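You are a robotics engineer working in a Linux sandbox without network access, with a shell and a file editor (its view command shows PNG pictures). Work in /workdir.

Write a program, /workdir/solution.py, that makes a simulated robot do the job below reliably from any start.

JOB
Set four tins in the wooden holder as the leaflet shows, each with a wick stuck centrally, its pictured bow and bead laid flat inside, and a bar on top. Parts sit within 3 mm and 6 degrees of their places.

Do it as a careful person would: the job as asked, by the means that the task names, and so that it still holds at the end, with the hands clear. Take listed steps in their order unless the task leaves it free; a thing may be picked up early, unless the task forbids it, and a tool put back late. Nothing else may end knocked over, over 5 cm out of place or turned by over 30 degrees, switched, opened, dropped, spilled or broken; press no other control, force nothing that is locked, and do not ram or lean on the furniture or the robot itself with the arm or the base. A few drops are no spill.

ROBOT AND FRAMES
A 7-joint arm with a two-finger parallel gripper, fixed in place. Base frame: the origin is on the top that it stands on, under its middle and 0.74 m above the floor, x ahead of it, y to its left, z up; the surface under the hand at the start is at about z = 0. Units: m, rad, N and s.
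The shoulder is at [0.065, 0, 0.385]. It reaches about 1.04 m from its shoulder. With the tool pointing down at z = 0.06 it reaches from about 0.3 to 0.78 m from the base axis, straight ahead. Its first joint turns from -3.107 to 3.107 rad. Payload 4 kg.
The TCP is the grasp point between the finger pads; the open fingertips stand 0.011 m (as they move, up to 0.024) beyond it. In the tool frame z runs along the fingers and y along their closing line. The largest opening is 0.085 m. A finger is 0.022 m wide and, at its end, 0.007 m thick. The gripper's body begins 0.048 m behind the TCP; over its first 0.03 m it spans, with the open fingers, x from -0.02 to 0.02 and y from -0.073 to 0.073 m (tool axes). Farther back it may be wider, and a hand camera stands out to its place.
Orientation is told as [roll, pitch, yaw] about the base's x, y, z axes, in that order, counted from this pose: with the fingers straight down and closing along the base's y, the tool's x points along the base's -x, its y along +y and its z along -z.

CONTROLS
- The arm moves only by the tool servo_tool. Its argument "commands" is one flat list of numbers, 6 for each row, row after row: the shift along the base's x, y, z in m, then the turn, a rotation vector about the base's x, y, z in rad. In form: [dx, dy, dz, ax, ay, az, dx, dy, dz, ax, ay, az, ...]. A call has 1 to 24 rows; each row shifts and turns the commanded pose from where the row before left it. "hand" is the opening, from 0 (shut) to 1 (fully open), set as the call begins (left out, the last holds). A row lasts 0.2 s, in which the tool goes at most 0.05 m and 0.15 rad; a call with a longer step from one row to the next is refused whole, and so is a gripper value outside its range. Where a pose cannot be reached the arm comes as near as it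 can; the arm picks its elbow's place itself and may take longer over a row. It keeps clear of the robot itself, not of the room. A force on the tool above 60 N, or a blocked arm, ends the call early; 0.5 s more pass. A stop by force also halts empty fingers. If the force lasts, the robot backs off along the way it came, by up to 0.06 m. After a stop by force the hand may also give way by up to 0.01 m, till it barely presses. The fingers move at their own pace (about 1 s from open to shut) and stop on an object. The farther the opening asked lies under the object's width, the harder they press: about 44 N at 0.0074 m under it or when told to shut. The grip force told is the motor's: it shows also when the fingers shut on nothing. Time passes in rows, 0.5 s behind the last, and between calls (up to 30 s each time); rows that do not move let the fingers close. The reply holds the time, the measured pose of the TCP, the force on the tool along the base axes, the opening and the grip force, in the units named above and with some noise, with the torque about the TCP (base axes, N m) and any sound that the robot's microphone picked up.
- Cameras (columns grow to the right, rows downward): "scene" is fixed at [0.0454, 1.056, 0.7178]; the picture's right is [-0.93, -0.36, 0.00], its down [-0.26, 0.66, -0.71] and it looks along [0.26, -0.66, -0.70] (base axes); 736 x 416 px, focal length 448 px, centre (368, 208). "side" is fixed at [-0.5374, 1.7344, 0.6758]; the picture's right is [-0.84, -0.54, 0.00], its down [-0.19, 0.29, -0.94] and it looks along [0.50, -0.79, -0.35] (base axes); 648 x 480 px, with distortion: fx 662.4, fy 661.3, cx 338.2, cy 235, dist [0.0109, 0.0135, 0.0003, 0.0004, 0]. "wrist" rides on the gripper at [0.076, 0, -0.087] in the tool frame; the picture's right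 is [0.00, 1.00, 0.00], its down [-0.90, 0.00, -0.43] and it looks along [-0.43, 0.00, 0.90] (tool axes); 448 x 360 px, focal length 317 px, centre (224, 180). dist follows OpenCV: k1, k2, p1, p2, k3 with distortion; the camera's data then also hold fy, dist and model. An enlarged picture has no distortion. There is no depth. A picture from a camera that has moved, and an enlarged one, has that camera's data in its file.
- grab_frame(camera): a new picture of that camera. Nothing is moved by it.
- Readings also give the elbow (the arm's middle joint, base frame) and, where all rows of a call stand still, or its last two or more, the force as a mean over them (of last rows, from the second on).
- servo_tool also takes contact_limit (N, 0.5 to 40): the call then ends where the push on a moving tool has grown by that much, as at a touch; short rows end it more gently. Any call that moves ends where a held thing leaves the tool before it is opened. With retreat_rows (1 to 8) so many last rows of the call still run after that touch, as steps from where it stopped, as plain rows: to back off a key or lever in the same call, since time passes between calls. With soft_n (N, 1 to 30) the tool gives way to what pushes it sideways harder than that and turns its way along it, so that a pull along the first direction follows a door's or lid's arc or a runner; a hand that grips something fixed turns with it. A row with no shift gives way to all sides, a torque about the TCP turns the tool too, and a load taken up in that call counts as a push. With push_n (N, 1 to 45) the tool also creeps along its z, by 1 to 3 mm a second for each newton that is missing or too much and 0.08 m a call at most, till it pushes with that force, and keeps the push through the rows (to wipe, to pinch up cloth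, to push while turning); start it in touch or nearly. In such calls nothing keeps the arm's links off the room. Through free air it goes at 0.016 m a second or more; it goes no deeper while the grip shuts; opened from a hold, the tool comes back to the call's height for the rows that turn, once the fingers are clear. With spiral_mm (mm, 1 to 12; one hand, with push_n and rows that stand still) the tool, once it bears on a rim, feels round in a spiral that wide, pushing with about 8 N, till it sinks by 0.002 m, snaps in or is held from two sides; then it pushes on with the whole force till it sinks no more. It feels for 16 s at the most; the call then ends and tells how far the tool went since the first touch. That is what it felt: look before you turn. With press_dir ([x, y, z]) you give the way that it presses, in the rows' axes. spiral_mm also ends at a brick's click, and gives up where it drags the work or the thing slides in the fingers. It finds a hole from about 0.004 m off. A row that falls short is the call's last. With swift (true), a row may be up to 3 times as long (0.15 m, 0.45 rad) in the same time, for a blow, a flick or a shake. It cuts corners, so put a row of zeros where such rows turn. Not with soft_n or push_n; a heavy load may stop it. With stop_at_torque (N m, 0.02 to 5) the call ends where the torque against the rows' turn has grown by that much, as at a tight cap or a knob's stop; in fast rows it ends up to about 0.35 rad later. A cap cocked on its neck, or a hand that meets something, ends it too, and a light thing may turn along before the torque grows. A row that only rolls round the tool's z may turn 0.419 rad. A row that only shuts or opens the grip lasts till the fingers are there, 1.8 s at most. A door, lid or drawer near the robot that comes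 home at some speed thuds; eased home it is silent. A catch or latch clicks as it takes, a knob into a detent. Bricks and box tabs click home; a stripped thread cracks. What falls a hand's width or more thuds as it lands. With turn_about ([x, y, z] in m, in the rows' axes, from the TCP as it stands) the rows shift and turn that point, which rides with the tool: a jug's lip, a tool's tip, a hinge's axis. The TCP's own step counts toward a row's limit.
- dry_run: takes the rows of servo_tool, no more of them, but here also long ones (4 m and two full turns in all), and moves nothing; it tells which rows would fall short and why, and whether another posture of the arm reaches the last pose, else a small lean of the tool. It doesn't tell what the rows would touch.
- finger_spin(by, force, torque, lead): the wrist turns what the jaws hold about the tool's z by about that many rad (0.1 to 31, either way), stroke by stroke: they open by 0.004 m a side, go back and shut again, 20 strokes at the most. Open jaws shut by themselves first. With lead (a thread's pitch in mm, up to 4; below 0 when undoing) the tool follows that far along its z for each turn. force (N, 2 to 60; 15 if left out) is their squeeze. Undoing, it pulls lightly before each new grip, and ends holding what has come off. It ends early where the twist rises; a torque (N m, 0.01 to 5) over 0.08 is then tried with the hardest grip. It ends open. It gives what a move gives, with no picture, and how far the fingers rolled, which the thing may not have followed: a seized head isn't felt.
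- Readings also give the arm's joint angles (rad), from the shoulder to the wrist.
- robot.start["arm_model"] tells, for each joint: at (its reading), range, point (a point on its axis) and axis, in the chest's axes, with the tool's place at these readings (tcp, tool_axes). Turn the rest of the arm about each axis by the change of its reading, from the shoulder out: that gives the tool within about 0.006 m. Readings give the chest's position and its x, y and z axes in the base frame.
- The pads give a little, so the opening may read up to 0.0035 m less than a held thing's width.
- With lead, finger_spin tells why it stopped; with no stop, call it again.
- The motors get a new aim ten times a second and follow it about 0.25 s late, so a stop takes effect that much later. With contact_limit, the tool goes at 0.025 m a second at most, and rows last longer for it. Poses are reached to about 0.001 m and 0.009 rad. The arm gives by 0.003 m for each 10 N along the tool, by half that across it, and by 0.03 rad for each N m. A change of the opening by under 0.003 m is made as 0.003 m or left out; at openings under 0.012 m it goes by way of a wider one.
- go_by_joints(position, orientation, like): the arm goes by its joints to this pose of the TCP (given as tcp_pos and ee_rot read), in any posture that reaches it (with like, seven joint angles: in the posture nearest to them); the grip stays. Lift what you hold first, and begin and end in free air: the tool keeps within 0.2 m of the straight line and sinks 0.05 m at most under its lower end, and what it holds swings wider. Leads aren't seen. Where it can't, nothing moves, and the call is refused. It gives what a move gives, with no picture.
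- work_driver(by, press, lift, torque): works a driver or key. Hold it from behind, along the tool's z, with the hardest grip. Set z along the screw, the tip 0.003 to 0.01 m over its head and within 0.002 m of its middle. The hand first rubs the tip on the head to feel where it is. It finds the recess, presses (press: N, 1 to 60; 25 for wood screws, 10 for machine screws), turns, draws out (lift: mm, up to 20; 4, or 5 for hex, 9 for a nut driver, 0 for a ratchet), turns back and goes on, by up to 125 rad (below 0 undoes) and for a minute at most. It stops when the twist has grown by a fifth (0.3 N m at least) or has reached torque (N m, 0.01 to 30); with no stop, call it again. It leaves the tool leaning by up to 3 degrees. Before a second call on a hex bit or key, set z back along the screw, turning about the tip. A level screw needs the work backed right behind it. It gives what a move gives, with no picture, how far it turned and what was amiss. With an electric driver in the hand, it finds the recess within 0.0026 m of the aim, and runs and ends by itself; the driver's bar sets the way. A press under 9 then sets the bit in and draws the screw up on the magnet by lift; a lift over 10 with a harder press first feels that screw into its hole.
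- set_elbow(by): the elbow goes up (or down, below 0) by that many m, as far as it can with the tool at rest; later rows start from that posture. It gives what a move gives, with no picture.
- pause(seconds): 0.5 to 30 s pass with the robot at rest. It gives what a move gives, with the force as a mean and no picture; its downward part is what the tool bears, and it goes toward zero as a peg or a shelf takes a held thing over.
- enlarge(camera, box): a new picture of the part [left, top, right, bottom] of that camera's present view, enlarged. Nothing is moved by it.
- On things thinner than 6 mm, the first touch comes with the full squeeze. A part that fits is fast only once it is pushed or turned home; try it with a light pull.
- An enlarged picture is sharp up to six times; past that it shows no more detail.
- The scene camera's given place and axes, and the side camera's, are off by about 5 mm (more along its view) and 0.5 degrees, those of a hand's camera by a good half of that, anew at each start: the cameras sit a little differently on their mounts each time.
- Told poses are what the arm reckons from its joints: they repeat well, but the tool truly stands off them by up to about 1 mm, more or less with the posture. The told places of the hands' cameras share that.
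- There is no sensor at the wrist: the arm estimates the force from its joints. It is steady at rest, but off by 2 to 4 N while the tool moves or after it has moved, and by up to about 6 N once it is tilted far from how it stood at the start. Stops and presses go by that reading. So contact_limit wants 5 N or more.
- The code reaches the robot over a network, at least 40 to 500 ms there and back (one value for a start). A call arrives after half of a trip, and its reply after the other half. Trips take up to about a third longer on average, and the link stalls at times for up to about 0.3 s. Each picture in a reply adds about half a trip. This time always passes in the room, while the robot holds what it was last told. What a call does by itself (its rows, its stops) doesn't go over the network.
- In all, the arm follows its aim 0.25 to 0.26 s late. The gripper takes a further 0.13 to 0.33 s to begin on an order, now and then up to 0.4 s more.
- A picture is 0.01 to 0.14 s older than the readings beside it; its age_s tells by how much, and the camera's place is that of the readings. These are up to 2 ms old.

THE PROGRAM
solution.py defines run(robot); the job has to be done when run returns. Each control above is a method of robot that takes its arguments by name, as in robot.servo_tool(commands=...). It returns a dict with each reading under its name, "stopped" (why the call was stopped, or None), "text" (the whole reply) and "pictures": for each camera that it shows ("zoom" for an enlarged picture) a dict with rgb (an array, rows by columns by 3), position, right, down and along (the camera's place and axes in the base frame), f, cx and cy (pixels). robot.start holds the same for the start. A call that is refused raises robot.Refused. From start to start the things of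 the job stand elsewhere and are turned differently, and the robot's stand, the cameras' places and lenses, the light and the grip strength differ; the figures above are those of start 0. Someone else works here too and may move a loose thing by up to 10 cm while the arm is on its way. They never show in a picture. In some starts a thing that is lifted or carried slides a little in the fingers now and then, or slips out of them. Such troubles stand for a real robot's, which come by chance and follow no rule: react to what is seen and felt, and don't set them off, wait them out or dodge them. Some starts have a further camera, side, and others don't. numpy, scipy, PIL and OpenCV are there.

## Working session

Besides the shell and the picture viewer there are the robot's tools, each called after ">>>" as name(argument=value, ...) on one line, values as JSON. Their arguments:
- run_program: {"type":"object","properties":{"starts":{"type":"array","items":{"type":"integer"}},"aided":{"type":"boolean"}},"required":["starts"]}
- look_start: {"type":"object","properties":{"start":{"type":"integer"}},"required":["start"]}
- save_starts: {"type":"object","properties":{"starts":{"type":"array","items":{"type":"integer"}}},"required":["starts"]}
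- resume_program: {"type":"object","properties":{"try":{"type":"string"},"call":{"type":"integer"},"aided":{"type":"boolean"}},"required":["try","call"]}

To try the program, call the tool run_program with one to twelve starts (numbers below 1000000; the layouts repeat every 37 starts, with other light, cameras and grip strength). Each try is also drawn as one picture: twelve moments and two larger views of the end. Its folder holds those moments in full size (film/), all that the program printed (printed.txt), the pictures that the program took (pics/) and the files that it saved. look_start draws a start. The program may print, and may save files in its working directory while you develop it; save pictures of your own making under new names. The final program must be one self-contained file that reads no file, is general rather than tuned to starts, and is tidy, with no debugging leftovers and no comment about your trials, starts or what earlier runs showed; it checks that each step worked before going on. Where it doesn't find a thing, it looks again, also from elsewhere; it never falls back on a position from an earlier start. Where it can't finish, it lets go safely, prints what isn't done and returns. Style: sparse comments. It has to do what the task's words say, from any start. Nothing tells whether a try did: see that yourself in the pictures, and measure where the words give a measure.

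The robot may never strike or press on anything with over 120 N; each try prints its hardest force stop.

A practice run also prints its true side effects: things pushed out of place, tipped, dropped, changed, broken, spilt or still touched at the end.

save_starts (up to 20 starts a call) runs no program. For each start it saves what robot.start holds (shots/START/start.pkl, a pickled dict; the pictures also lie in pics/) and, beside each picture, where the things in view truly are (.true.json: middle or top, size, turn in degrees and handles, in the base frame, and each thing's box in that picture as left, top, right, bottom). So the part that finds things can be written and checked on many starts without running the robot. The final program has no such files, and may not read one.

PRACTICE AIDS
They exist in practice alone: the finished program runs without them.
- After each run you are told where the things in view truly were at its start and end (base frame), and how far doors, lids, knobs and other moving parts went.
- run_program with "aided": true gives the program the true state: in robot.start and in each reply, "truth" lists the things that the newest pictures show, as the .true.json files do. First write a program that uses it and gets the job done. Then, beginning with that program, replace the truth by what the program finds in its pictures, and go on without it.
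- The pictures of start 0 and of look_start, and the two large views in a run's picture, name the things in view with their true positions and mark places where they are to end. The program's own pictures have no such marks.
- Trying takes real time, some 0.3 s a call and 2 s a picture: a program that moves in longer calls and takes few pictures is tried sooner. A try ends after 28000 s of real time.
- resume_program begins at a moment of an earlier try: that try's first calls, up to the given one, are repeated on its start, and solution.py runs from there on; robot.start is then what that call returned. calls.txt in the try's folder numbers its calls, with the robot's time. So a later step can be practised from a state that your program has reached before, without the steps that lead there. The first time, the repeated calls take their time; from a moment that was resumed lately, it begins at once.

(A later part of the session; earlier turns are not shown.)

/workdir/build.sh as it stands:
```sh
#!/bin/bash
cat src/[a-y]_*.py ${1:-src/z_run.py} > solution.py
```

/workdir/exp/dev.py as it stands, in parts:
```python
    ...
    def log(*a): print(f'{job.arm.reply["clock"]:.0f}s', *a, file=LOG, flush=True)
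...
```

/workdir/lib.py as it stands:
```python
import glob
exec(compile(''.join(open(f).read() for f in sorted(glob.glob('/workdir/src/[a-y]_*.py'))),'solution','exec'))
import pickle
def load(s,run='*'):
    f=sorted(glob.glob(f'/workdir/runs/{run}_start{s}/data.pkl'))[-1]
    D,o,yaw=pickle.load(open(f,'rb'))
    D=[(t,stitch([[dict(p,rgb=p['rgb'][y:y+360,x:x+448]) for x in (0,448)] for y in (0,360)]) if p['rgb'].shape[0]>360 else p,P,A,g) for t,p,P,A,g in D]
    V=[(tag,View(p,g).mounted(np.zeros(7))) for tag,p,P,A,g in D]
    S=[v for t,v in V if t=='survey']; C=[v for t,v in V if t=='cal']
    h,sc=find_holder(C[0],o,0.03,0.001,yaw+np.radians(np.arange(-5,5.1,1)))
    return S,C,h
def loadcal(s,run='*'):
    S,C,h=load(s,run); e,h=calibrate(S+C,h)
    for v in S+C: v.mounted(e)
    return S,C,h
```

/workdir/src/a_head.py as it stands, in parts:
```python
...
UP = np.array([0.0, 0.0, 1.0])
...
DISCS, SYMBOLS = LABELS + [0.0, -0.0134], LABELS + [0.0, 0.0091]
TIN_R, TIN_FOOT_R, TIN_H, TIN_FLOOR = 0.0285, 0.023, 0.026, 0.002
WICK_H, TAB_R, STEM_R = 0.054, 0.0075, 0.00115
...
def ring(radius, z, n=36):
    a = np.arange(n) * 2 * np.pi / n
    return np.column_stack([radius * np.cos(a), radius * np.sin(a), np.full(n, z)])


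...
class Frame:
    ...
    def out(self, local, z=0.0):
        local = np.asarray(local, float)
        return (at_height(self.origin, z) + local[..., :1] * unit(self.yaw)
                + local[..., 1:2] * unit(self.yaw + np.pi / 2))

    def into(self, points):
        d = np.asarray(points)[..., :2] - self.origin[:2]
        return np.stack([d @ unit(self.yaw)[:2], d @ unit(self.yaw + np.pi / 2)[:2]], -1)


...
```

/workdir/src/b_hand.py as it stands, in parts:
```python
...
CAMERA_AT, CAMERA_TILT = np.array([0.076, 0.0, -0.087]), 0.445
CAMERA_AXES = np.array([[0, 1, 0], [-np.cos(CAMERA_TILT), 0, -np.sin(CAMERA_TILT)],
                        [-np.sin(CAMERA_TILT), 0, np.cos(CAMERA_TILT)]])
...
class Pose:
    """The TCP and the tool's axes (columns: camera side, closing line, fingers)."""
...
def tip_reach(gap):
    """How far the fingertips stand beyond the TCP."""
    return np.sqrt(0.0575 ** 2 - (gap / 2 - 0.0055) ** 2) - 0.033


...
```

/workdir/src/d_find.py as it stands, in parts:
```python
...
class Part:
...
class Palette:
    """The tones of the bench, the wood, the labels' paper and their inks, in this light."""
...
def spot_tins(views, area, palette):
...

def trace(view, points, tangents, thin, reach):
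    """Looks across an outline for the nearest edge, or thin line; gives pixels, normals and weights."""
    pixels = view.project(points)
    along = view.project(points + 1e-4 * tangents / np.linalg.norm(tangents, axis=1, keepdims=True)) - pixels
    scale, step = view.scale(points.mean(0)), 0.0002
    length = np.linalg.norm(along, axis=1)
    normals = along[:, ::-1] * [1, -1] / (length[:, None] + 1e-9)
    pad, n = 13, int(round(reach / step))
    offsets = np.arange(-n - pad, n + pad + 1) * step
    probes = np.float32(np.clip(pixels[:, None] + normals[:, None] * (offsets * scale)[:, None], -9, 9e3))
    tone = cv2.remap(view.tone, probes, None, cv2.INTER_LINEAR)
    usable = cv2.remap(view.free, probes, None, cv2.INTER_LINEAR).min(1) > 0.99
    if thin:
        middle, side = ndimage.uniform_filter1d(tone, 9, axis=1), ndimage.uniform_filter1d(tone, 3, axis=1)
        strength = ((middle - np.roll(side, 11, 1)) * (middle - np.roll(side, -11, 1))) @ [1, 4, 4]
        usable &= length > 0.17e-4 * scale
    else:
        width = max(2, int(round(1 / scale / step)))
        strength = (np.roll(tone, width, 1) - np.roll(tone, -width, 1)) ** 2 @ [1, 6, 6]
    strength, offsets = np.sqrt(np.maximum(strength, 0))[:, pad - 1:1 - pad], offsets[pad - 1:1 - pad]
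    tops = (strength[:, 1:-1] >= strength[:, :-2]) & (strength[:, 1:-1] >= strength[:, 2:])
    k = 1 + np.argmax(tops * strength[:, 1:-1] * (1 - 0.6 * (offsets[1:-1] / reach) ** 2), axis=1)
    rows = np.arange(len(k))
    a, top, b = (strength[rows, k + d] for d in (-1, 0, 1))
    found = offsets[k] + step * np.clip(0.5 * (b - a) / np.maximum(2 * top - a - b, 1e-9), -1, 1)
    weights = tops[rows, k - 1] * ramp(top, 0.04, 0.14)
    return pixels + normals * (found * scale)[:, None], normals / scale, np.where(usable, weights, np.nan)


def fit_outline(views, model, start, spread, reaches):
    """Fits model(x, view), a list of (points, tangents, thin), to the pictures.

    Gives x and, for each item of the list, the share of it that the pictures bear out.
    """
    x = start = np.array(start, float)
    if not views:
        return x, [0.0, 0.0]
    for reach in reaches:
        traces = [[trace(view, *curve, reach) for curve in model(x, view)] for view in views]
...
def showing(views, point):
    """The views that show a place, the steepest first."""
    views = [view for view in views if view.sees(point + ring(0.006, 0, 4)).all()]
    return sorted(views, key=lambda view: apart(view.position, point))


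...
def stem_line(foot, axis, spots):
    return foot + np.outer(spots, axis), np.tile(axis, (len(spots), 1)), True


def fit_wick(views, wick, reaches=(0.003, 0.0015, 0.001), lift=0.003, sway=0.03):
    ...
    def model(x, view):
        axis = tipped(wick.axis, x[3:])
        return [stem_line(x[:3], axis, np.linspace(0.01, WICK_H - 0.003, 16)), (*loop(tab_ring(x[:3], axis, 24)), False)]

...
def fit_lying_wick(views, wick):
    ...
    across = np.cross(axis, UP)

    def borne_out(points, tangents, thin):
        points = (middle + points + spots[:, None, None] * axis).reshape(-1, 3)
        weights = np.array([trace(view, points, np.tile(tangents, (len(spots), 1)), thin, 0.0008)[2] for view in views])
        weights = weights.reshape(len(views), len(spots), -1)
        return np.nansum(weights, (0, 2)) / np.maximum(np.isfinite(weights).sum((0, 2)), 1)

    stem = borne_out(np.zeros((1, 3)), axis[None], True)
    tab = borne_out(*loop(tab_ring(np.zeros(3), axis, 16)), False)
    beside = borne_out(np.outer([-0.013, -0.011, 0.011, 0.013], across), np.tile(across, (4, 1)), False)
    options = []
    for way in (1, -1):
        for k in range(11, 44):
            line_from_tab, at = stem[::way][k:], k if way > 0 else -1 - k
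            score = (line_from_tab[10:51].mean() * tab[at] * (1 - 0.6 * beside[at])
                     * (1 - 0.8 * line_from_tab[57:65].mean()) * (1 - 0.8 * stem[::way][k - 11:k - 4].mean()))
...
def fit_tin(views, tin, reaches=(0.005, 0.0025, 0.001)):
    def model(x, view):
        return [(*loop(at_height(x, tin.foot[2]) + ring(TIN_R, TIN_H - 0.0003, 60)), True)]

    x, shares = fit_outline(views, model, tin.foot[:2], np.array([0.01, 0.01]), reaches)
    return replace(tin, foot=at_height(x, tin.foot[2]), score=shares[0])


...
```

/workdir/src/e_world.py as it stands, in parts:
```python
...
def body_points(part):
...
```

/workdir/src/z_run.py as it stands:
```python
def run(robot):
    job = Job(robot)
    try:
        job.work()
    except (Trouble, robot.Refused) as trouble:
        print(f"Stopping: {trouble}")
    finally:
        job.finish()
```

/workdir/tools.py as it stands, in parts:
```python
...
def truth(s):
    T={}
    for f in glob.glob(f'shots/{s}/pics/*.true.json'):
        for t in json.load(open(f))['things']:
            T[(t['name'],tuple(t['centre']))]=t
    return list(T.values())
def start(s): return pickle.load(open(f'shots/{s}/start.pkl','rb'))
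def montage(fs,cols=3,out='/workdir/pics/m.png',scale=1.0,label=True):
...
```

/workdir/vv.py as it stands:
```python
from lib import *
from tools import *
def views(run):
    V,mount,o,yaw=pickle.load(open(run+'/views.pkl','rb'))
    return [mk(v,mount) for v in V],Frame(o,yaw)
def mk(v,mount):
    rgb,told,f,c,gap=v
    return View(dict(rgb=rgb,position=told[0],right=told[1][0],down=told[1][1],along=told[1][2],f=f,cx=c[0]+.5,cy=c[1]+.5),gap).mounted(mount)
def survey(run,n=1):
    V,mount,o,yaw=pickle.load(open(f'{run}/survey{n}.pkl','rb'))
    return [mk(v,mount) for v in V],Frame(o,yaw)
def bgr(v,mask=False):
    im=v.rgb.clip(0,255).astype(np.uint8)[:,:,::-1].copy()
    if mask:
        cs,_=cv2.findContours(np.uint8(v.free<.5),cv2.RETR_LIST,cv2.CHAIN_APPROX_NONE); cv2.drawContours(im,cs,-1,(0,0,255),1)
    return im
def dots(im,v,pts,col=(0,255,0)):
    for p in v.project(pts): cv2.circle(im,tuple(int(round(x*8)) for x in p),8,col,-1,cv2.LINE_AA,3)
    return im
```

View /workdir/pics/m.png

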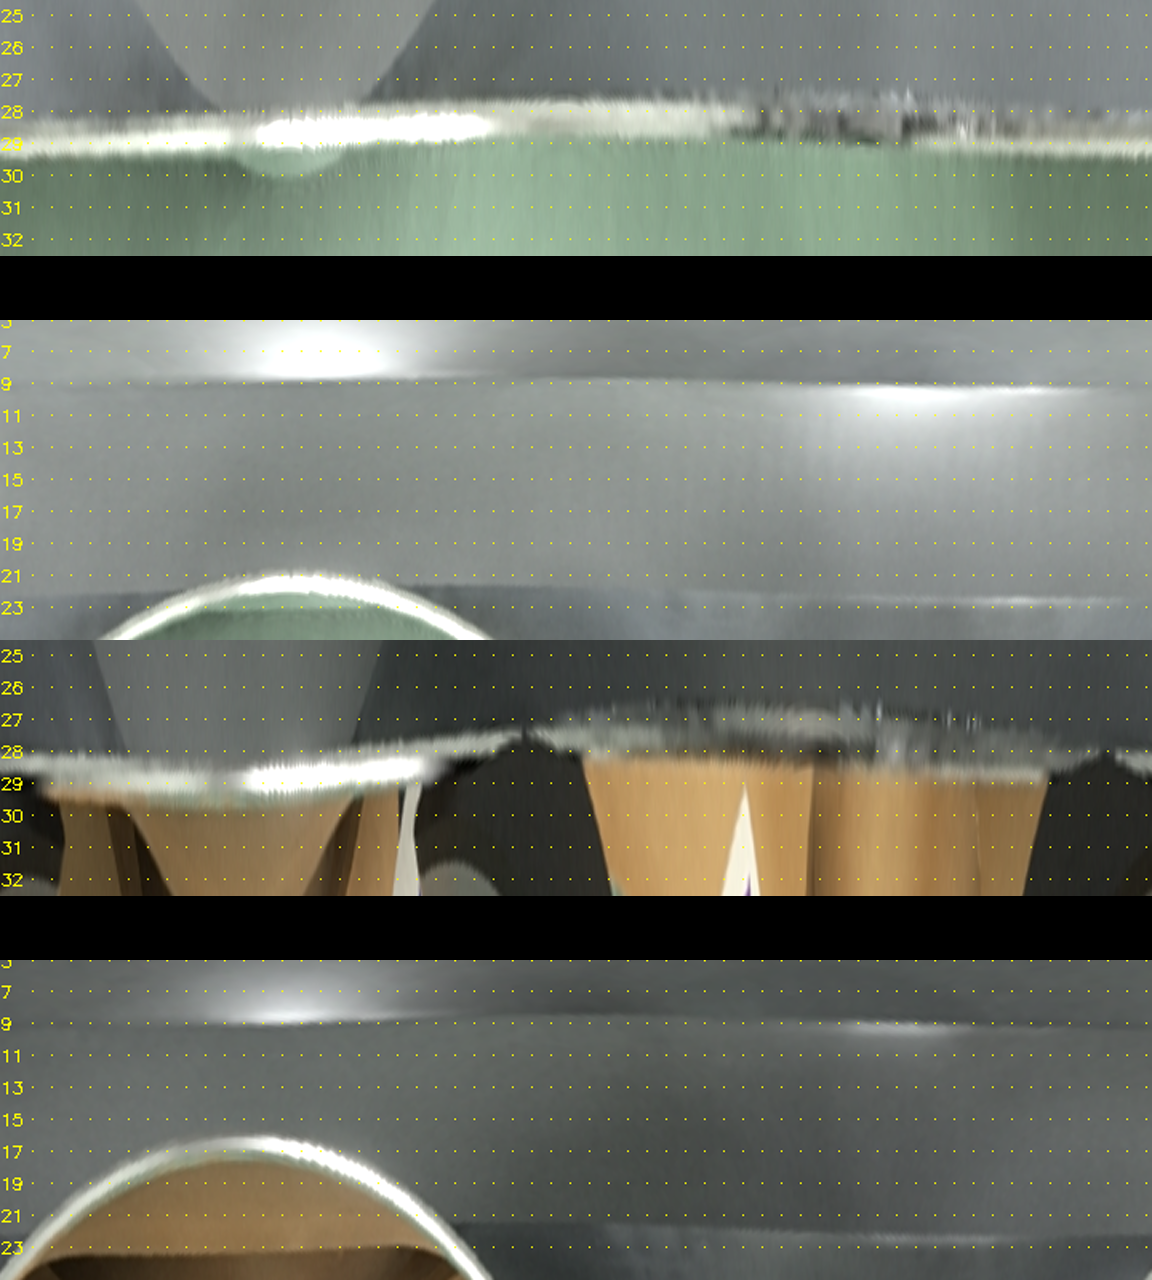

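```bash
cd /workdir && python - <<'E'
import re
s=open('src/d_find.py').read()
s=s.replace('''def trace(view, points, tangents, thin, reach):
    """Looks across an outline for the nearest edge, or thin line; gives pixels, normals and weights."""''','''LINE, EDGE, HUE = None, (1, 6, 6), (0.05, 6, 6)


def trace(view, points, tangents, mark, reach):
    """Looks across an outline for a thin LINE, an EDGE or a change of HUE; gives pixels, normals and weights."""''')
s=s.replace("    if thin:\n        middle, side","    if mark is LINE:\n        middle, side")
s=s.replace("** 2 @ [1, 6, 6]","** 2 @ mark")
s=s.replace("a list of (points, tangents, thin)","a list of (points, tangents, mark)")
s=s.replace("np.tile(axis, (len(spots), 1)), True","np.tile(axis, (len(spots), 1)), LINE")
s=s.replace("def borne_out(points, tangents, thin)","def borne_out(points, tangents, mark)").replace("(len(spots), 1)), thin, 0.0008)","(len(spots), 1)), mark, 0.0008)")
s=s.replace("axis[None], True)","axis[None], LINE)")
s=s.replace("ring(TIN_R, TIN_H - 0.0003, 60)), True)]","ring(TIN_R, TIN_H - 0.0004, 60)), HUE)]")
s=s.replace(", False)",", EDGE)")
open('src/d_find.py','w').write(s)
s=open('src/a_head.py').read()
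s=s.replace("= 0.0285, 0.023","= 0.029, 0.023")
open('src/a_head.py','w').write(s)
E
grep -n "EDGE\|LINE\|HUE\|True\|False" src/d_find.py
python - <<'E'
from vv import *
np.set_printoptions(suppress=True,precision=2,linewidth=200)
V,h=views('runs/019_start0')
import re
for l in open('runs/019_start0/log.txt'):
    m=re.search(r'look #(\d+) tin \[(.*?)\]',l)
    if m:
        k=int(m[1]); x=np.array(m[2].split(),float)/1000
        r=fit_tin([V[k]],Part('tin',h.out(x[:2],x[2]))); print(k,x*1000,(h.into(r.foot)-x[:2])*1000,round(r.score,2))
for s in (0,7,15,16,18):
    if s==0: S,h=survey('runs/019_start0')
    else: S,C,h=loadcal(s,'018')
    pal=Palette(S,h); T=[t for t in truth(s) if 'tin' in t['name'].split()]
    print(s,pal.bench,pal.paper)
    for t in spot_tins(S,(h,.45),pal):
        r=fit_tin(showing(S,t.foot+.01*UP)[:4],t); d=min((np.array(x['centre'][:2])-r.foot[:2] for x in T),key=np.linalg.norm)
        print('  ',h.into(r.foot)*1000,round(t.score,2),round(r.score,2),d*1000)
E
```

```text
3:@dataclass(eq=False)
11:    placed: bool = False
152:        side = away[..., ::-1] * [1, -1] / (np.linalg.norm(away, axis=-1, keepdims=True) + 1e-6)
154:        sides = (cv2.remap(view.tone, np.float32(pixels + s * side), None, cv2.INTER_LINEAR,
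201:LINE, EDGE, HUE = None, (1, 6, 6), (0.05, 6, 6)
205:    """Looks across an outline for a thin LINE, an EDGE or a change of HUE; gives pixels, normals and weights."""
207:    along = view.project(points + 1e-4 * tangents / np.linalg.norm(tangents, axis=1, keepdims=True)) - pixels
214:    tone = cv2.remap(view.tone, probes, None, cv2.INTER_LINEAR)
215:    usable = cv2.remap(view.free, probes, None, cv2.INTER_LINEAR).min(1) > 0.99
216:    if mark is LINE:
278:    return foot + np.outer(spots, axis), np.tile(axis, (len(spots), 1)), LINE
285:        return [stem_line(x[:3], axis, np.linspace(0.01, WICK_H - 0.003, 16)), (*loop(tab_ring(x[:3], axis, 24)), EDGE)]
308:    stem = borne_out(np.zeros((1, 3)), axis[None], LINE)
309:    tab = borne_out(*loop(tab_ring(np.zeros(3), axis, 16)), EDGE)
310:    beside = borne_out(np.outer([-0.013, -0.011, 0.011, 0.013], across), np.tile(across, (4, 1)), EDGE)
325:        return [(*loop(at_height(x, tin.foot[2]) + ring(TIN_R, TIN_H - 0.0004, 60)), HUE)]
337:        return [(sides, np.tile(unit(x[2]), (len(sides), 1)), EDGE), (*loop(frame.out([0, 0], top) + ring(0.003, 0, 20)), EDGE),
338:                (ends, np.tile(unit(x[2] + np.pi / 2), (len(ends), 1)), EDGE)]
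0 [-162.93   75.24    0.  ] [ 0.35 -0.04] 1.0
1 [-47.04  43.4   25.9 ] [0.39 0.3 ] 1.0
2 [-180.41   39.98    0.  ] [ 0.25 -0.07] 1.0
3 [-46.48  42.08  26.1 ] [0.12 0.3 ] 1.0
4 [-164.08  271.71    0.  ] [0.28 0.04] 1.0
5 [-46.63  43.44  25.6 ] [0.12 0.26] 1.0
6 [-23.78 272.23   0.  ] [0.45 0.04] 1.0
7 [-46.81  43.19  25.8 ] [0.28 0.3 ] 1.0
8 [-201.29   20.32    0.  ] [ 0.26 -0.06] 1.0
9 [-46.02  43.36  25.6 ] [0.09 0.27] 1.0
10 [-179.86    0.79    0.  ] [ 0.26 -0.05] 1.0
11 [-46.74  42.22  25.5 ] [0.06 0.33] 1.0
0 [ 4.89 -0.13 -0.12] [ 5.28  0.02 -0.08]
   [-23.45 271.25] 1.0 0.9 [-0.16  0.25]
   [-163.39  270.83] 1.0 0.93 [-0.22 -0.19]
   [154.1   42.71] 1.0 0.88 [ 0.06 -0.4 ]
   [-161.76   73.86] 1.0 0.96 [-1.05 -0.23]
7 [ 4.94 -0.18 -0.08] [ 5.35 -0.02 -0.04]
   [252.1  272.94] 1.0 0.87 [ 1.21 -0.03]
   [-88.16 234.9 ] 1.0 0.95 [-0.53  0.98]
   [-175.04   19.42] 1.0 0.98 [-0.63  0.45]
   [-142.25  -70.32] 1.0 0.98 [-0.41  0.19]
15 [ 4.65 -0.14 -0.15] [ 5.05  0.01 -0.1 ]
   [-83.83 329.14] 1.0 0.92 [0.11 1.12]
   [-104.85  239.75] 1.0 0.92 [0.07 0.53]
   [-255.33  244.08] 1.0 0.99 [-0.45  1.31]
   [164.91 254.63] 1.0 0.95 [0.32 0.46]
   [-116. -414.] 0.75 0.0 [ 10.75 654.29]
16 [ 4.83 -0.21 -0.13] [ 5.26 -0.04 -0.08]
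   [-177.51  -29.78] 1.0 0.86 [-2.26 -0.77]
   [-44.38 187.99] 1.0 0.82 [-1.45 -1.35]
   [ 98.51 203.77] 1.0 0.88 [-1.55 -1.35]
   [-110.24  284.02] 1.0 0.87 [-0.91 -0.8 ]
18 [ 5.02 -0.11 -0.13] [ 5.42  0.04 -0.08]
   [-215.85   19.32] 1.0 0.99 [-1.34  0.87]
   [-147.44  316.33] 1.0 0.97 [-0.54  0.81]
   [-10.43 190.67] 1.0 0.98 [-0.64  0.38]
   [-122.06  184.43] 1.0 0.95 [-1.01  0.69]
   [-116. -418.] 0.69 0.0 [-101.49  438.12]
```

```bash
cd /workdir && ./build.sh exp/dev.py
```

```text
(no output)
```

>>> run_program(starts=[0,2,5])

```text
start 0: the program ran to its end; ended at 1103 s after 830 calls; force stops 0; side effects: none; picture: runs/020_start0/film.png
truly, at the start (base frame, m): unwicked tin middle [0.212, 0.672, 0.013], turned -129.0 degrees; tabbed wick middle [0.19, 0.301, 0.027], turned -136.0 degrees; puffy black bow middle [0.251, 0.247, 0.008], turned -80.0 degrees; large yellow bead middle [0.209, 0.201, 0.011], turned -90.0 degrees; wick bar middle [0.468, 0.701, 0.006], turned 145.0 degrees; unwicked tin middle [0.073, 0.474, 0.013], turned 24.0 degrees; tabbed wick middle [0.37, 0.261, 0.027], turned 70.0 degrees; puffy red bow middle [0.167, 0.247, 0.008], turned -105.0 degrees; large green bead middle [0.293, 0.201, 0.011], turned -90.0 degrees; wick bar middle [0.348, 0.554, 0.006], turned -97.0 degrees; unwicked tin middle [0.39, 0.443, 0.013], turned 142.0 degrees; tabbed wick middle [0.391, 0.089, 0.027], turned -164.0 degrees; puffy blue bow middle [0.293, 0.247, 0.008], turned -90.0 degrees; large pink bead middle [0.167, 0.201, 0.011], turned -90.0 degrees; wick bar middle [0.25, 0.568, 0.006], turned 98.0 degrees; unwicked tin middle [0.072, 0.671, 0.013], turned -63.0 degrees
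truly, at the end (base frame, m): unwicked tin middle [0.282, 0.357, 0.019], turned -144.0 degrees; puffy black bow middle [0.251, 0.247, 0.008], turned -80.0 degrees; large yellow bead middle [0.209, 0.201, 0.011], turned -90.0 degrees; wick bar middle [0.468, 0.701, 0.006], turned 145.0 degrees; unwicked tin middle [0.282, 0.443, 0.019], turned -6.0 degrees; tabbed wick middle [0.19, 0.444, 0.035], turned 100.0 degrees; puffy red bow middle [0.167, 0.247, 0.008], turned -105.0 degrees; large green bead middle [0.293, 0.201, 0.011], turned -90.0 degrees; wick bar middle [0.348, 0.554, 0.006], turned -97.0 degrees; unwicked tin middle [0.189, 0.357, 0.019], turned 157.0 degrees; tabbed wick middle [0.396, 0.122, 0.027], turned -164.0 degrees; puffy blue bow middle [0.293, 0.247, 0.008], turned -90.0 degrees; large pink bead middle [0.167, 0.201, 0.011], turned -90.0 degrees; wick bar middle [0.25, 0.568, 0.006], turned 98.0 degrees; unwicked tin middle [0.19, 0.443, 0.019], turned -78.0 degrees; large orange bead middle [0.251, 0.201, 0.011], turned -90.0 degrees
wick 1: the wick has slid in the fingers
wick 1: the wick has slid in the fingers
wick 1: the wick has slid in the fingers
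wick 1: the wick has slid in the fingers
wick 1: the wick has slid in the fingers
wick 1: the wick has slid in the fingers
Stopping: wick 1 could not be put in
Not done: wick 1, wick 2, wick 3, wick 4, bow 1, bow 2, bow 3, bow 4, bead 1, bead 2, bead 3, bead 4, bar 1, bar 2, bar 3, bar 4
real 523

start 2: the program ran to its end; ended at 1114 s after 833 calls; force stops 0; side effects: none; picture: runs/020_start2/film.png
truly, at the start (base frame, m): unwicked tin middle [0.422, 0.375, 0.013], turned 77.0 degrees; tabbed wick middle [0.578, -0.079, 0.027], turned 75.0 degrees; puffy black bow middle [0.423, -0.003, 0.008], turned -125.0 degrees; large yellow bead middle [0.361, -0.006, 0.011], turned -135.0 degrees; wick bar middle [0.72, 0.2, 0.006], turned -70.0 degrees; unwicked tin middle [0.398, 0.268, 0.013], turned -130.0 degrees; tabbed wick middle [0.399, -0.202, 0.027], turned 80.0 degrees; puffy red bow middle [0.364, 0.056, 0.008], turned -150.0 degrees; large green bead middle [0.42, -0.065, 0.011], turned -135.0 degrees; wick bar middle [0.757, 0.31, 0.006], turned -50.0 degrees; unwicked tin middle [0.333, 0.181, 0.013], turned 45.0 degrees; tabbed wick middle [0.311, -0.115, 0.027], turned 52.0 degrees; puffy blue bow middle [0.453, -0.033, 0.008], turned -135.0 degrees; large pink bead middle [0.331, 0.024, 0.011], turned -135.0 degrees; wick bar middle [0.502, 0.302, 0.006], turned 0.0 degrees; unwicked tin middle [0.677, 0.081, 0.013], turned -135.0 degrees
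truly, at the end (base frame, m): unwicked tin middle [0.518, 0.179, 0.019], turned 46.0 degrees; tabbed wick middle [0.578, -0.079, 0.027], turned 75.0 degrees; puffy black bow middle [0.423, -0.003, 0.008], turned -125.0 degrees; large yellow bead middle [0.361, -0.006, 0.011], turned -135.0 degrees; wick bar middle [0.72, 0.2, 0.006], turned -70.0 degrees; unwicked tin middle [0.522, 0.053, 0.019], turned -175.0 degrees; tabbed wick middle [0.519, 0.18, 0.035], turned 128.0 degrees; puffy red bow middle [0.364, 0.056, 0.008], turned -150.0 degrees; large green bead middle [0.42, -0.065, 0.011], turned -135.0 degrees; wick bar middle [0.757, 0.31, 0.006], turned -50.0 degrees; unwicked tin middle [0.583, 0.114, 0.019], turned 30.0 degrees; tabbed wick middle [0.311, -0.115, 0.027], turned 52.0 degrees; puffy blue bow middle [0.453, -0.033, 0.008], turned -135.0 degrees; large pink bead middle [0.331, 0.024, 0.011], turned -135.0 degrees; wick bar middle [0.502, 0.302, 0.006], turned 0.0 degrees; unwicked tin middle [0.457, 0.118, 0.019], turned -120.0 degrees
wick 1: the wick has slid in the fingers
wick 1: the wick has slid in the fingers
wick 1: the wick has slid in the fingers
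wick 1: the wick has slid in the fingers
wick 1: the wick has slid in the fingers
wick 1: the wick has slid in the fingers
Stopping: wick 1 could not be put in
Not done: wick 1, wick 2, wick 3, wick 4, bow 1, bow 2, bow 3, bow 4, bead 1, bead 2, bead 3, bead 4, bar 1, bar 2, bar 3, bar 4
real 530

start 5: the program ran to its end; ended at 1118 s after 950 calls; force stops 0; side effects: none; picture: runs/020_start5/film.png
truly, at the start (base frame, m): unwicked tin middle [0.151, 0.612, 0.013], turned 170.0 degrees; tabbed wick middle [0.115, 0.343, 0.027], turned 168.0 degrees; puffy black bow middle [0.251, 0.297, 0.008], turned -80.0 degrees; large yellow bead middle [0.209, 0.251, 0.011], turned -90.0 degrees; wick bar middle [0.438, 0.747, 0.006], turned 74.0 degrees; unwicked tin middle [0.137, 0.772, 0.013], turned 146.0 degrees; tabbed wick middle [0.401, 0.3, 0.027], turned -107.0 degrees; puffy red bow middle [0.167, 0.297, 0.008], turned -105.0 degrees; large green bead middle [0.293, 0.251, 0.011], turned -90.0 degrees; wick bar middle [0.375, 0.463, 0.006], turned -29.0 degrees; unwicked tin middle [0.266, 0.701, 0.013], turned 91.0 degrees; tabbed wick middle [0.064, 0.284, 0.027], turned 19.0 degrees; puffy blue bow middle [0.293, 0.297, 0.008], turned -90.0 degrees; large pink bead middle [0.167, 0.251, 0.011], turned -90.0 degrees; wick bar middle [0.316, 0.797, 0.006], turned 42.0 degrees; unwicked tin middle [0.366, 0.628, 0.013], turned 19.0 degrees
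truly, at the end (base frame, m): unwicked tin middle [0.281, 0.493, 0.019], turned 154.0 degrees; tabbed wick middle [0.115, 0.343, 0.027], turned 168.0 degrees; puffy black bow middle [0.251, 0.297, 0.008], turned -80.0 degrees; large yellow bead middle [0.209, 0.251, 0.011], turned -90.0 degrees; wick bar middle [0.438, 0.747, 0.006], turned 74.0 degrees; unwicked tin middle [0.19, 0.407, 0.019], turned 131.0 degrees; tabbed wick middle [0.401, 0.3, 0.027], turned -107.0 degrees; puffy red bow middle [0.167, 0.297, 0.008], turned -105.0 degrees; large green bead middle [0.293, 0.251, 0.011], turned -90.0 degrees; wick bar middle [0.375, 0.463, 0.006], turned -29.0 degrees; unwicked tin middle [0.282, 0.407, 0.019], turned 79.0 degrees; tabbed wick middle [0.064, 0.284, 0.027], turned 19.0 degrees; puffy blue bow middle [0.293, 0.297, 0.008], turned -90.0 degrees; large pink bead middle [0.167, 0.251, 0.011], turned -90.0 degrees; wick bar middle [0.316, 0.797, 0.006], turned 42.0 degrees; unwicked tin middle [0.19, 0.493, 0.019], turned 34.0 degrees
tin 3: a tin is not where it was
wick 1: the wick has slid in the fingers
wick 1: the wick has slid in the fingers
wick 1: the wick has slid in the fingers
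wick 1: the wick has slid in the fingers
wick 1: the wick has slid in the fingers
wick 1: the wick has slid in the fingers
Stopping: wick 1 could not be put in
Not done: wick 1, wick 2, wick 3, wick 4, bow 1, bow 2, bow 3, bow 4, bead 1, bead 2, bead 3, bead 4, bar 1, bar 2, bar 3, bar 4
real 576
```

```bash
cd /workdir && cat > lg <<'E'
#!/bin/bash
# lg RUN START [grep pattern]
grep -v '^    ' runs/$1_start$2/log.txt | cut -c1-150
E
chmod +x lg; ./lg 020 0 | head -60; python - <<'E'
from vv import *
import re
def show(run,ks,cols=3,scale=1.0):
    V,h=views(run); L={}
    for l in open(run+'/log.txt'):
        m=re.search(r'look #(\d+) (\w+) \[(.*?)\] yaw (\S+)(?: ax \[(.*?)\])?',l)
        if m: L[int(m[1])]=m
    ims=[]
    for k in ks:
        im=bgr(V[k],True)
        if k in L:
            m=L[k]; x=np.array(m[3].split(),float)/1000
            p=Part(m[2],h.out(x[:2],x[2]),h.yaw+np.radians(float(m[4])),np.array(m[5].split(),float) if m[5] else UP)
            dots(im,V[k],body_points(p))
        cv2.putText(im,str(k),(3,14),0,.5,(0,255,255)); ims.append(im)
    montage(ims,cols,scale=scale)
import inspect
show('runs/020_start0',range(12,18))
E
cat >> vv.py <<'E'
import re
np.set_printoptions(suppress=True,precision=2,linewidth=200)
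def looks(run):
    V,h=views(run); L={}
    for l in open(run+'/log.txt'):
        m=re.search(r'look #(\d+) (\w+) \[(.*?)\] yaw (\S+)(?: ax \[(.*?)\])?',l)
        if m:
            x=np.array(m[3].split(),float)/1000
            L[int(m[1])]=Part(m[2],h.out(x[:2],x[2]),h.yaw+np.radians(float(m[4])),np.array(m[5].split(),float) if m[5] else UP)
    return V,h,L
def show(run,ks,cols=3,scale=1.0,marks=True):
    V,h,L=looks(run); ims=[]
    for k in ks:
        im=bgr(V[k],marks)
        if k in L and marks: dots(im,V[k],body_points(L[k]))
        cv2.putText(im,str(k),(3,14),0,.5,(0,255,255)); ims.append(im)
    montage(ims,cols,scale=scale)
E
```

```text
85s mount [-0.06  0.69 -3.8   0.87  3.27  1.2  -0.28] [235.98 400.55   0.  ] 0.017062932594001032
139s mount [-0.54  0.27 -3.91 -0.31  4.48  1.13 -0.27] [235.93 400.44   0.  ] 0.005667447937798216
139s STOCK 81 
139s PLAN 0 tin [-163.89  270.76    0.  ] yaw -0.0 sc 0.96 cost 0.0 direct True rights False lean [ 0. -0.  0.] twist 0.02 w 0.072
161s   look #0 tin [-164.06  271.58    0.  ] yaw -0.0 sc 1.00 d [-0.17  0.82] 0.0
170s   feel [ -0.55   0.   -19.37] False z 33.5 F [-0.9  0.1 -1.3]
180s   took gap 0.0576 12.1 q [ 1.5  1.2 -0.3  0.8  0.3  1.1 -0.1]
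184s   look #1 tin [-46.28  43.93  26.2 ] yaw -15.0 sc 1.00 d [-0.1   0.32] 0.0
192s   STOP stopped in row 5: the force on the tool changed by as much as was asked; the commanded pose now lies on the row's line, as far along as th
192s   feel [ -0.42  -0.73 -13.5 ] True z 39.8 F [-2.  -0.7  0.4]
197s   look #2 tin [-45.62  42.73   6.  ] yaw -0.0 sc 1.00 d [ 0.38 -0.27] 0.0
197s PLAN 1 tin [-161.8    73.93    0.  ] yaw -0.0 sc 0.96 cost 0.0 direct True rights False lean [ 0. -0.  0.] twist 0.03 w 0.072
202s   look #3 tin [-162.69   74.68    0.  ] yaw -0.0 sc 1.00 d [-0.88  0.76] 0.0
211s   feel [ -0.26  -0.6  -19.57] False z 33.7 F [-3.6  1.9 -0.9]
217s   took gap 0.0572 11.7 q [ 1.4  0.9 -0.2  1.8  0.4  0.5 -0.3]
220s   look #4 tin [45.48 43.26 25.5 ] yaw -29.9 sc 1.00 d [-0.03  0.35] 0.0
228s   STOP stopped in row 5: the force on the tool changed by as much as was asked; the commanded pose now lies on the row's line, as far along as th
228s   feel [ -0.38  -0.26 -13.9 ] True z 40.4 F [ 0.2 -0.4  0.5]
234s   look #5 tin [46.12 42.84  6.  ] yaw -0.0 sc 1.00 d [ 0.12 -0.16] 0.0
234s PLAN 2 tin [-23.99 271.54   0.  ] yaw -0.0 sc 0.91 cost 0.0 direct True rights False lean [ 0. -0.  0.] twist -0.04 w 0.072
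239s   look #6 tin [-23.99 272.24   0.  ] yaw -0.0 sc 1.00 d [-0.   0.7] 0.0
248s   feel [ -0.18  -0.42 -19.87] False z 34.3 F [-0.1  0.8 -0.3]
256s   took gap 0.0572 9.2 q [ 1.3  1.3 -0.2  0.7  0.2  1.2 -0.1]
260s   look #7 tin [ 46.47 -42.46  25.8 ] yaw -14.9 sc 1.00 d [0.16 0.54] 0.0
264s   feel [  0.33   0.16 -12.7 ] False z 40.1 F [-1.3 -2.5  3.6]
270s   look #8 tin [ 46.45 -43.4    6.  ] yaw -0.0 sc 1.00 d [ 0.45 -0.4 ] 0.0
270s PLAN 3 tin [154.83  42.85   0.  ] yaw -0.0 sc 0.93 cost 0.0 direct True rights False lean [ 0. -0.  0.] twist 0.12 w 0.072
275s   look #9 tin [154.22  43.5    0.  ] yaw -0.0 sc 1.00 d [-0.61  0.65] 0.0
279s   feel [  0.15  -0.15 -19.77] False z 34.1 F [-1.3  1.   0.1]
285s   took gap 0.0576 12.4 q [ 0.8  1.  -0.2  1.5  0.2  0.7 -0.1]
289s   look #10 tin [-46.61 -43.32  25.4 ] yaw 14.8 sc 1.00 d [-0.24  0.36] 0.0
292s   STOP stopped in row 5: the force on the tool changed by as much as was asked; the commanded pose now lies on the row's line, as far along as th
292s   feel [ -0.39  -0.08 -12.8 ] True z 40.5 F [-2.8  1.6 -0.1]
298s   look #11 tin [-46.29 -42.84   6.  ] yaw -0.0 sc 1.00 d [-0.29  0.16] 0.0
298s PLAN 0 wick [ 154.87 -311.03   -0.89] yaw -0.0 ax [0.   0.01 1.  ] sc 0.92 cost 0.0 direct True rights False lean [ 0. -0.  0.] twist -0.0 w 0.01
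305s   look #12 wick [ 154.61 -311.41   -0.89] yaw -0.0 ax [0.01 0.   1.  ] sc 0.96 d [-0.26 -0.38] 0.0
310s   feel [  0.4    0.26 -26.04] False z 54.7 F [-1.3 -0.3 -0.3]
316s   took gap 0.0023 37.4 q [ 0.2  0.7 -0.   2.2  0.1  0.2 -0.1]
321s   look #13 tin [-45.85  43.02   6.  ] yaw -0.0 sc 0.98 d [-0.23  0.29] 0.0
321s   look #14 wick [-46.29  43.96  42.72] yaw 60.0 ax [0.   0.01 1.  ] sc 0.15 d [-0.74  0.86] 0.0
!! wick 1: the wick has slid in the fingers
330s   feel [ 0.28  0.21 -9.71] False z 57.8 F [-0.5 -0.2 -1.4]
336s   parked
424s STOCK 200 
424s PLAN 0 wick [ 133.97 -138.86   -0.07] yaw -0.0 ax [0.   0.01 1.  ] sc 0.93 cost 0.0 direct True rights False lean [ 0. -0.  0.] twist 0.08 w 0.01
449s   look #15 wick [ 134.03 -139.15   -0.06] yaw -0.0 ax [0.   0.01 1.  ] sc 0.96 d [ 0.06 -0.29] 0.0
454s   feel [  0.03   0.11 -26.41] False z 56.6 F [-1.2  0.6  0.2]
463s   took gap 0.0023 37.8 q [ 0.8  0.7  0.1  2.  -0.2  0.4  0.3]
467s   look #16 tin [-45.75  43.     6.  ] yaw -0.0 sc 0.96 d [ 0.1  -0.02] 0.0
467s   look #17 wick [-46.95  43.92  43.24] yaw 29.8 ax [-0.    0.01  1.  ] sc 0.15 d [-0.43  0.91] 0.0
!! wick 1: the wick has slid in the fingers
476s   feel [ 0.17  0.36 -9.84] False z 57.2 F [-1.8  1.6 -0.9]
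481s   parked
576s STOCK 281 
576s PLAN 0 wick [159.5  -78.77  -0.21] yaw -0.0 ax [-0.   -0.01  1.  ] sc 0.95 cost 0.0 direct True rights False lean [ 0. -0.  0.] twist 0.02 w 0.01
602s   look #18 wick [159.47 -79.45  -0.2 ] yaw -0.0 ax [-0. -0.  1.] sc 0.96 d [-0.03 -0.68] 0.0
607s   feel [ -0.02   0.11 -26.05] False z 56.0 F [ 0.3  0.5 -1.5]
613s   took gap 0.0023 38.0 q [ 0.7  0.8 -0.1  1.8  0.1  0.5 -0.1]
616s   look #19 tin [-45.8   43.13   6.  ] yaw -0.0 sc 0.96 d [-0.05  0.13] 0.0
616s   look #20 wick [-45.48  43.42  42.4 ] yaw 30.2 ax [ 0. -0.  1.] sc 0.15 d [0.08 0.63] 0.0
```

View /workdir/pics/m.png

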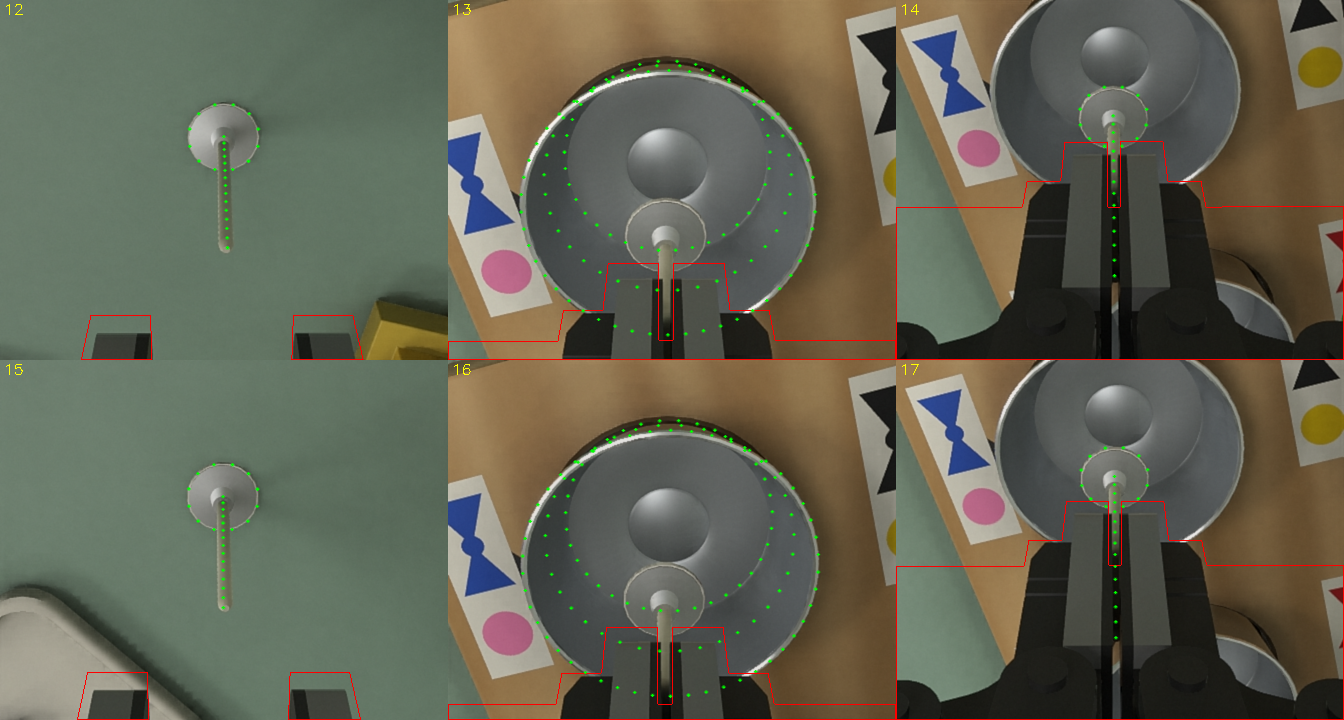

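```bash
cd /workdir && python - <<'E'
from vv import *
for s in range(0,20,2):
    st=start(s); w=st['pictures']['wrist']
    axes = Rotation.from_euler("xyz", st["ee_rot"]).as_matrix() @ np.diag([-1.0, 1.0, -1.0])
    P=Pose(np.array(st['tcp_pos']),axes)
    A=np.array([w[k] for k in('right','down','along')])@axes
    print(s,P.into(w['position'])*1000,np.round(np.arcsin(-A[2,0]),4),A[0]*100,w['f'],w['cx'],w['cy'],w['rgb'].shape)
V,h,L=looks('runs/020_start0')
ims=[]
for k in (13,12):
    v=V[k]; im=bgr(v)
    position,axes=v.told; position=position-(-0.27e-3)*UP
    tool = Pose(position - axes.T @ CAMERA_AXES @ CAMERA_AT, axes.T @ CAMERA_AXES)
    tip=tip_reach(v.gap)
    for x in (0.011,-0.011):
        for y in (v.gap/2,v.gap/2+0.0075,-v.gap/2,-v.gap/2-0.0075):
            dots(im,v,tool.out([[x,y,tip-d] for d in np.arange(0,0.038,0.005)]),(0,255,0) if x>0 else (255,0,0))
    ims.append(cv2.resize(im[200:,100:350],None,fx=3,fy=3,interpolation=cv2.INTER_CUBIC))
montage(ims,2)
E
```

```text
0 [ 76.6    0.17 -85.7 ] 0.4449 [  0.09 100.    -0.02] 316.9 224.0 180.0 (360, 448, 3)
2 [ 76.7    0.35 -85.5 ] 0.4456 [ -0.14 100.     0.1 ] 316.9 224.0 180.0 (360, 448, 3)
4 [ 76.97   0.63 -85.75] 0.4459 [ -0.06 100.     0.1 ] 316.9 224.0 180.0 (360, 448, 3)
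6 [ 76.43   0.5  -85.65] 0.4434 [  0.14 100.    -0.05] 316.9 224.0 180.0 (360, 448, 3)
8 [ 76.2  -0.5 -85.6] 0.4459 [  0.14 100.     0.03] 316.9 224.0 180.0 (360, 448, 3)
10 [ 76.7   0.3 -85.8] 0.444 [ -0.04 100.    -0.12] 316.9 224.0 180.0 (360, 448, 3)
12 [ 76.7   0.  -85.6] 0.4429 [  0.04 100.     0.03] 316.9 224.0 180.0 (360, 448, 3)
14 [ 76.1   -0.88 -85.4 ] 0.4463 [  0.01 100.    -0.09] 316.9 224.0 180.0 (360, 448, 3)
16 [ 76.33   0.79 -85.65] 0.4447 [ -0.04 100.    -0.06] 316.9 224.0 180.0 (360, 448, 3)
18 [ 76.    -0.23 -85.8 ] 0.4456 [  0.04 100.    -0.01] 316.9 224.0 180.0 (360, 448, 3)
```

View /workdir/pics/m.png

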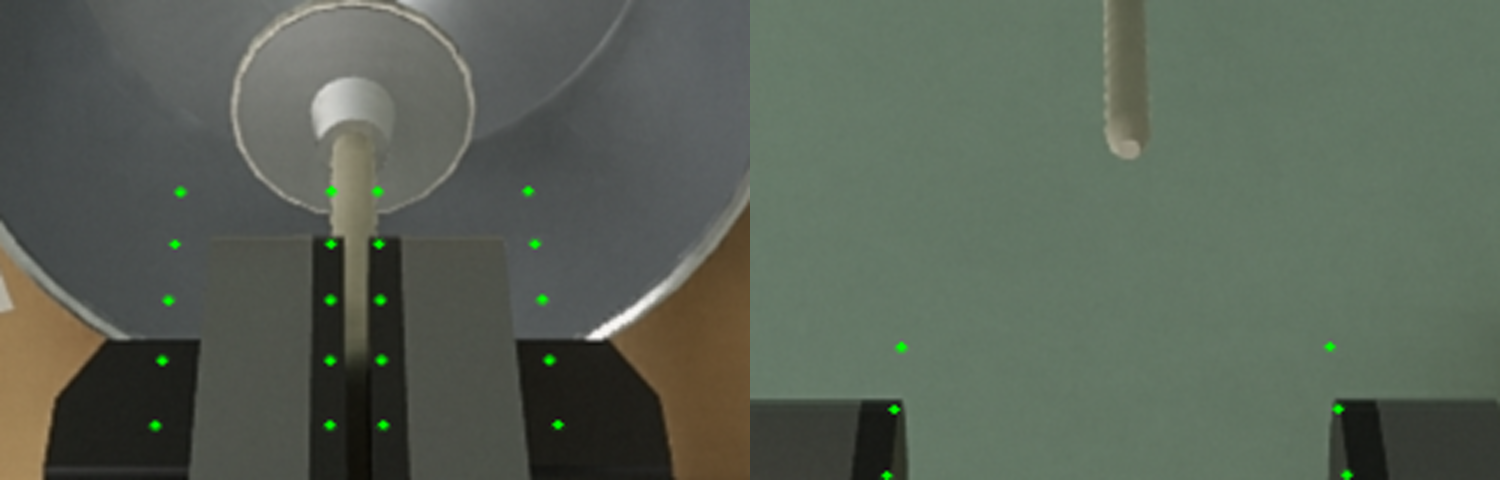

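```bash
cd /workdir && head -c 1500 runs/020_start0/calls.txt; echo; cat runs/020_start0/pics/006_zoom.json; python - <<'E'
from vv import *
for s in (7,15,16,18):
    D,o,yaw=pickle.load(open(glob.glob(f'runs/018_start{s}/data.pkl')[0],'rb'))
    X=np.array([Pose(np.array(P),np.array(A)).into(p['position'])*1000 for t,p,P,A,g in D])
    print(s,X.mean(0),X.std(0),X[:6].ravel())
E
```

```text
1 1.2 s servo_tool
2 2.2 s servo_tool
3 7.6 s servo_tool
4 8.6 s servo_tool
5 8.9 s enlarge
6 9.4 s enlarge
7 9.9 s enlarge
8 10.4 s enlarge
9 14.0 s servo_tool
10 15.0 s servo_tool
11 15.3 s enlarge
12 15.8 s enlarge
13 16.3 s enlarge
14 16.8 s enlarge
15 20.6 s servo_tool
16 21.6 s servo_tool
17 21.9 s enlarge
18 22.4 s enlarge
19 22.9 s enlarge
20 23.4 s enlarge
21 26.6 s servo_tool
22 27.7 s servo_tool
23 28.0 s enlarge
24 28.5 s enlarge
25 29.0 s enlarge
26 29.5 s enlarge
27 33.7 s servo_tool
28 34.7 s servo_tool
29 35.0 s enlarge
30 35.5 s enlarge
31 36.0 s enlarge
32 36.5 s enlarge
33 38.8 s servo_tool
34 39.8 s servo_tool
35 40.1 s enlarge
36 40.6 s enlarge
37 41.1 s enlarge
38 41.6 s enlarge
39 44.0 s servo_tool
40 45.1 s servo_tool
41 45.5 s enlarge
42 45.9 s enlarge
43 46.4 s enlarge
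44 46.8 s enlarge
45 50.1 s servo_tool
46 51.1 s servo_tool
47 51.4 s enlarge
48 51.9 s enlarge
49 52.3 s enlarge
50 52.8 s enlarge
51 58.5 s servo_tool
52 59.5 s servo_tool
53 59.9 s enlarge
54 60.3 s enlarge
55 60.8 s enlarge
56 61.3 s enlarge
57 63.7 s servo_tool
58 64.7 s servo_tool
59 65.0 s enlarge
60 65.5 s enlarge
61 66.0 s enlarge
62 66.5 s enlarge
63 69.1 s servo_tool
64 70.1 s servo_tool
65 70.5 s enlarge
66 70.9 s enlarge
67 71.4 s enlarge
68 71.9 s enlarge
69 74.1 s servo_tool
70 75.1 s servo_tool
71 75.5 s enlarge
72 75.9 s enlarge
73 76.4 s enlarge
74 76.9 s enlarge
75 79.3 s servo_tool
76 80.3 s servo_tool
77 80.6 s enlarge
78 81.1 s enlarge
79 81.5 s enlarge
80 82.0 s 
{"position": [0.4296, 0.0724, 0.4105], "right": [0.7086, -0.7056, -0.0018], "down": [-0.7056, -0.7086, -0.0032], "along": [0.0009, 0.0036, -1.0], "f": 633.7, "cx": 448.0, "cy": 360.0, "age_s": 0.034}7 [ 76.17   0.01 -85.93] [0.22 0.32 0.2 ] [ 76.28  -0.18 -85.82  76.11   0.05 -85.69  75.79   0.58 -86.32  76.18   0.33 -85.95  76.3    0.37 -85.73  76.06  -0.26 -86.27]
15 [ 75.82   0.36 -85.65] [0.38 0.38 0.25] [ 75.94   0.4  -85.18  75.72   0.28 -85.8   75.18  -0.09 -85.97  75.32   0.31 -85.81  75.53   0.81 -85.87  76.12   0.66 -85.35]
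16 [ 76.1   -0.19 -85.54] [0.34 0.38 0.26] [ 76.06  -0.59 -85.67  76.08  -0.37 -85.47  76.2    0.7  -85.5   76.21   0.01 -85.08  75.95  -0.55 -86.02  76.02  -0.45 -85.57]
18 [ 75.76   0.22 -85.71] [0.41 0.34 0.2 ] [ 76.07   0.58 -85.52  75.1    0.22 -86.08  75.76  -0.25 -86.11  74.94   0.13 -85.8   76.11   0.54 -85.5   76.12   0.41 -85.68]
```

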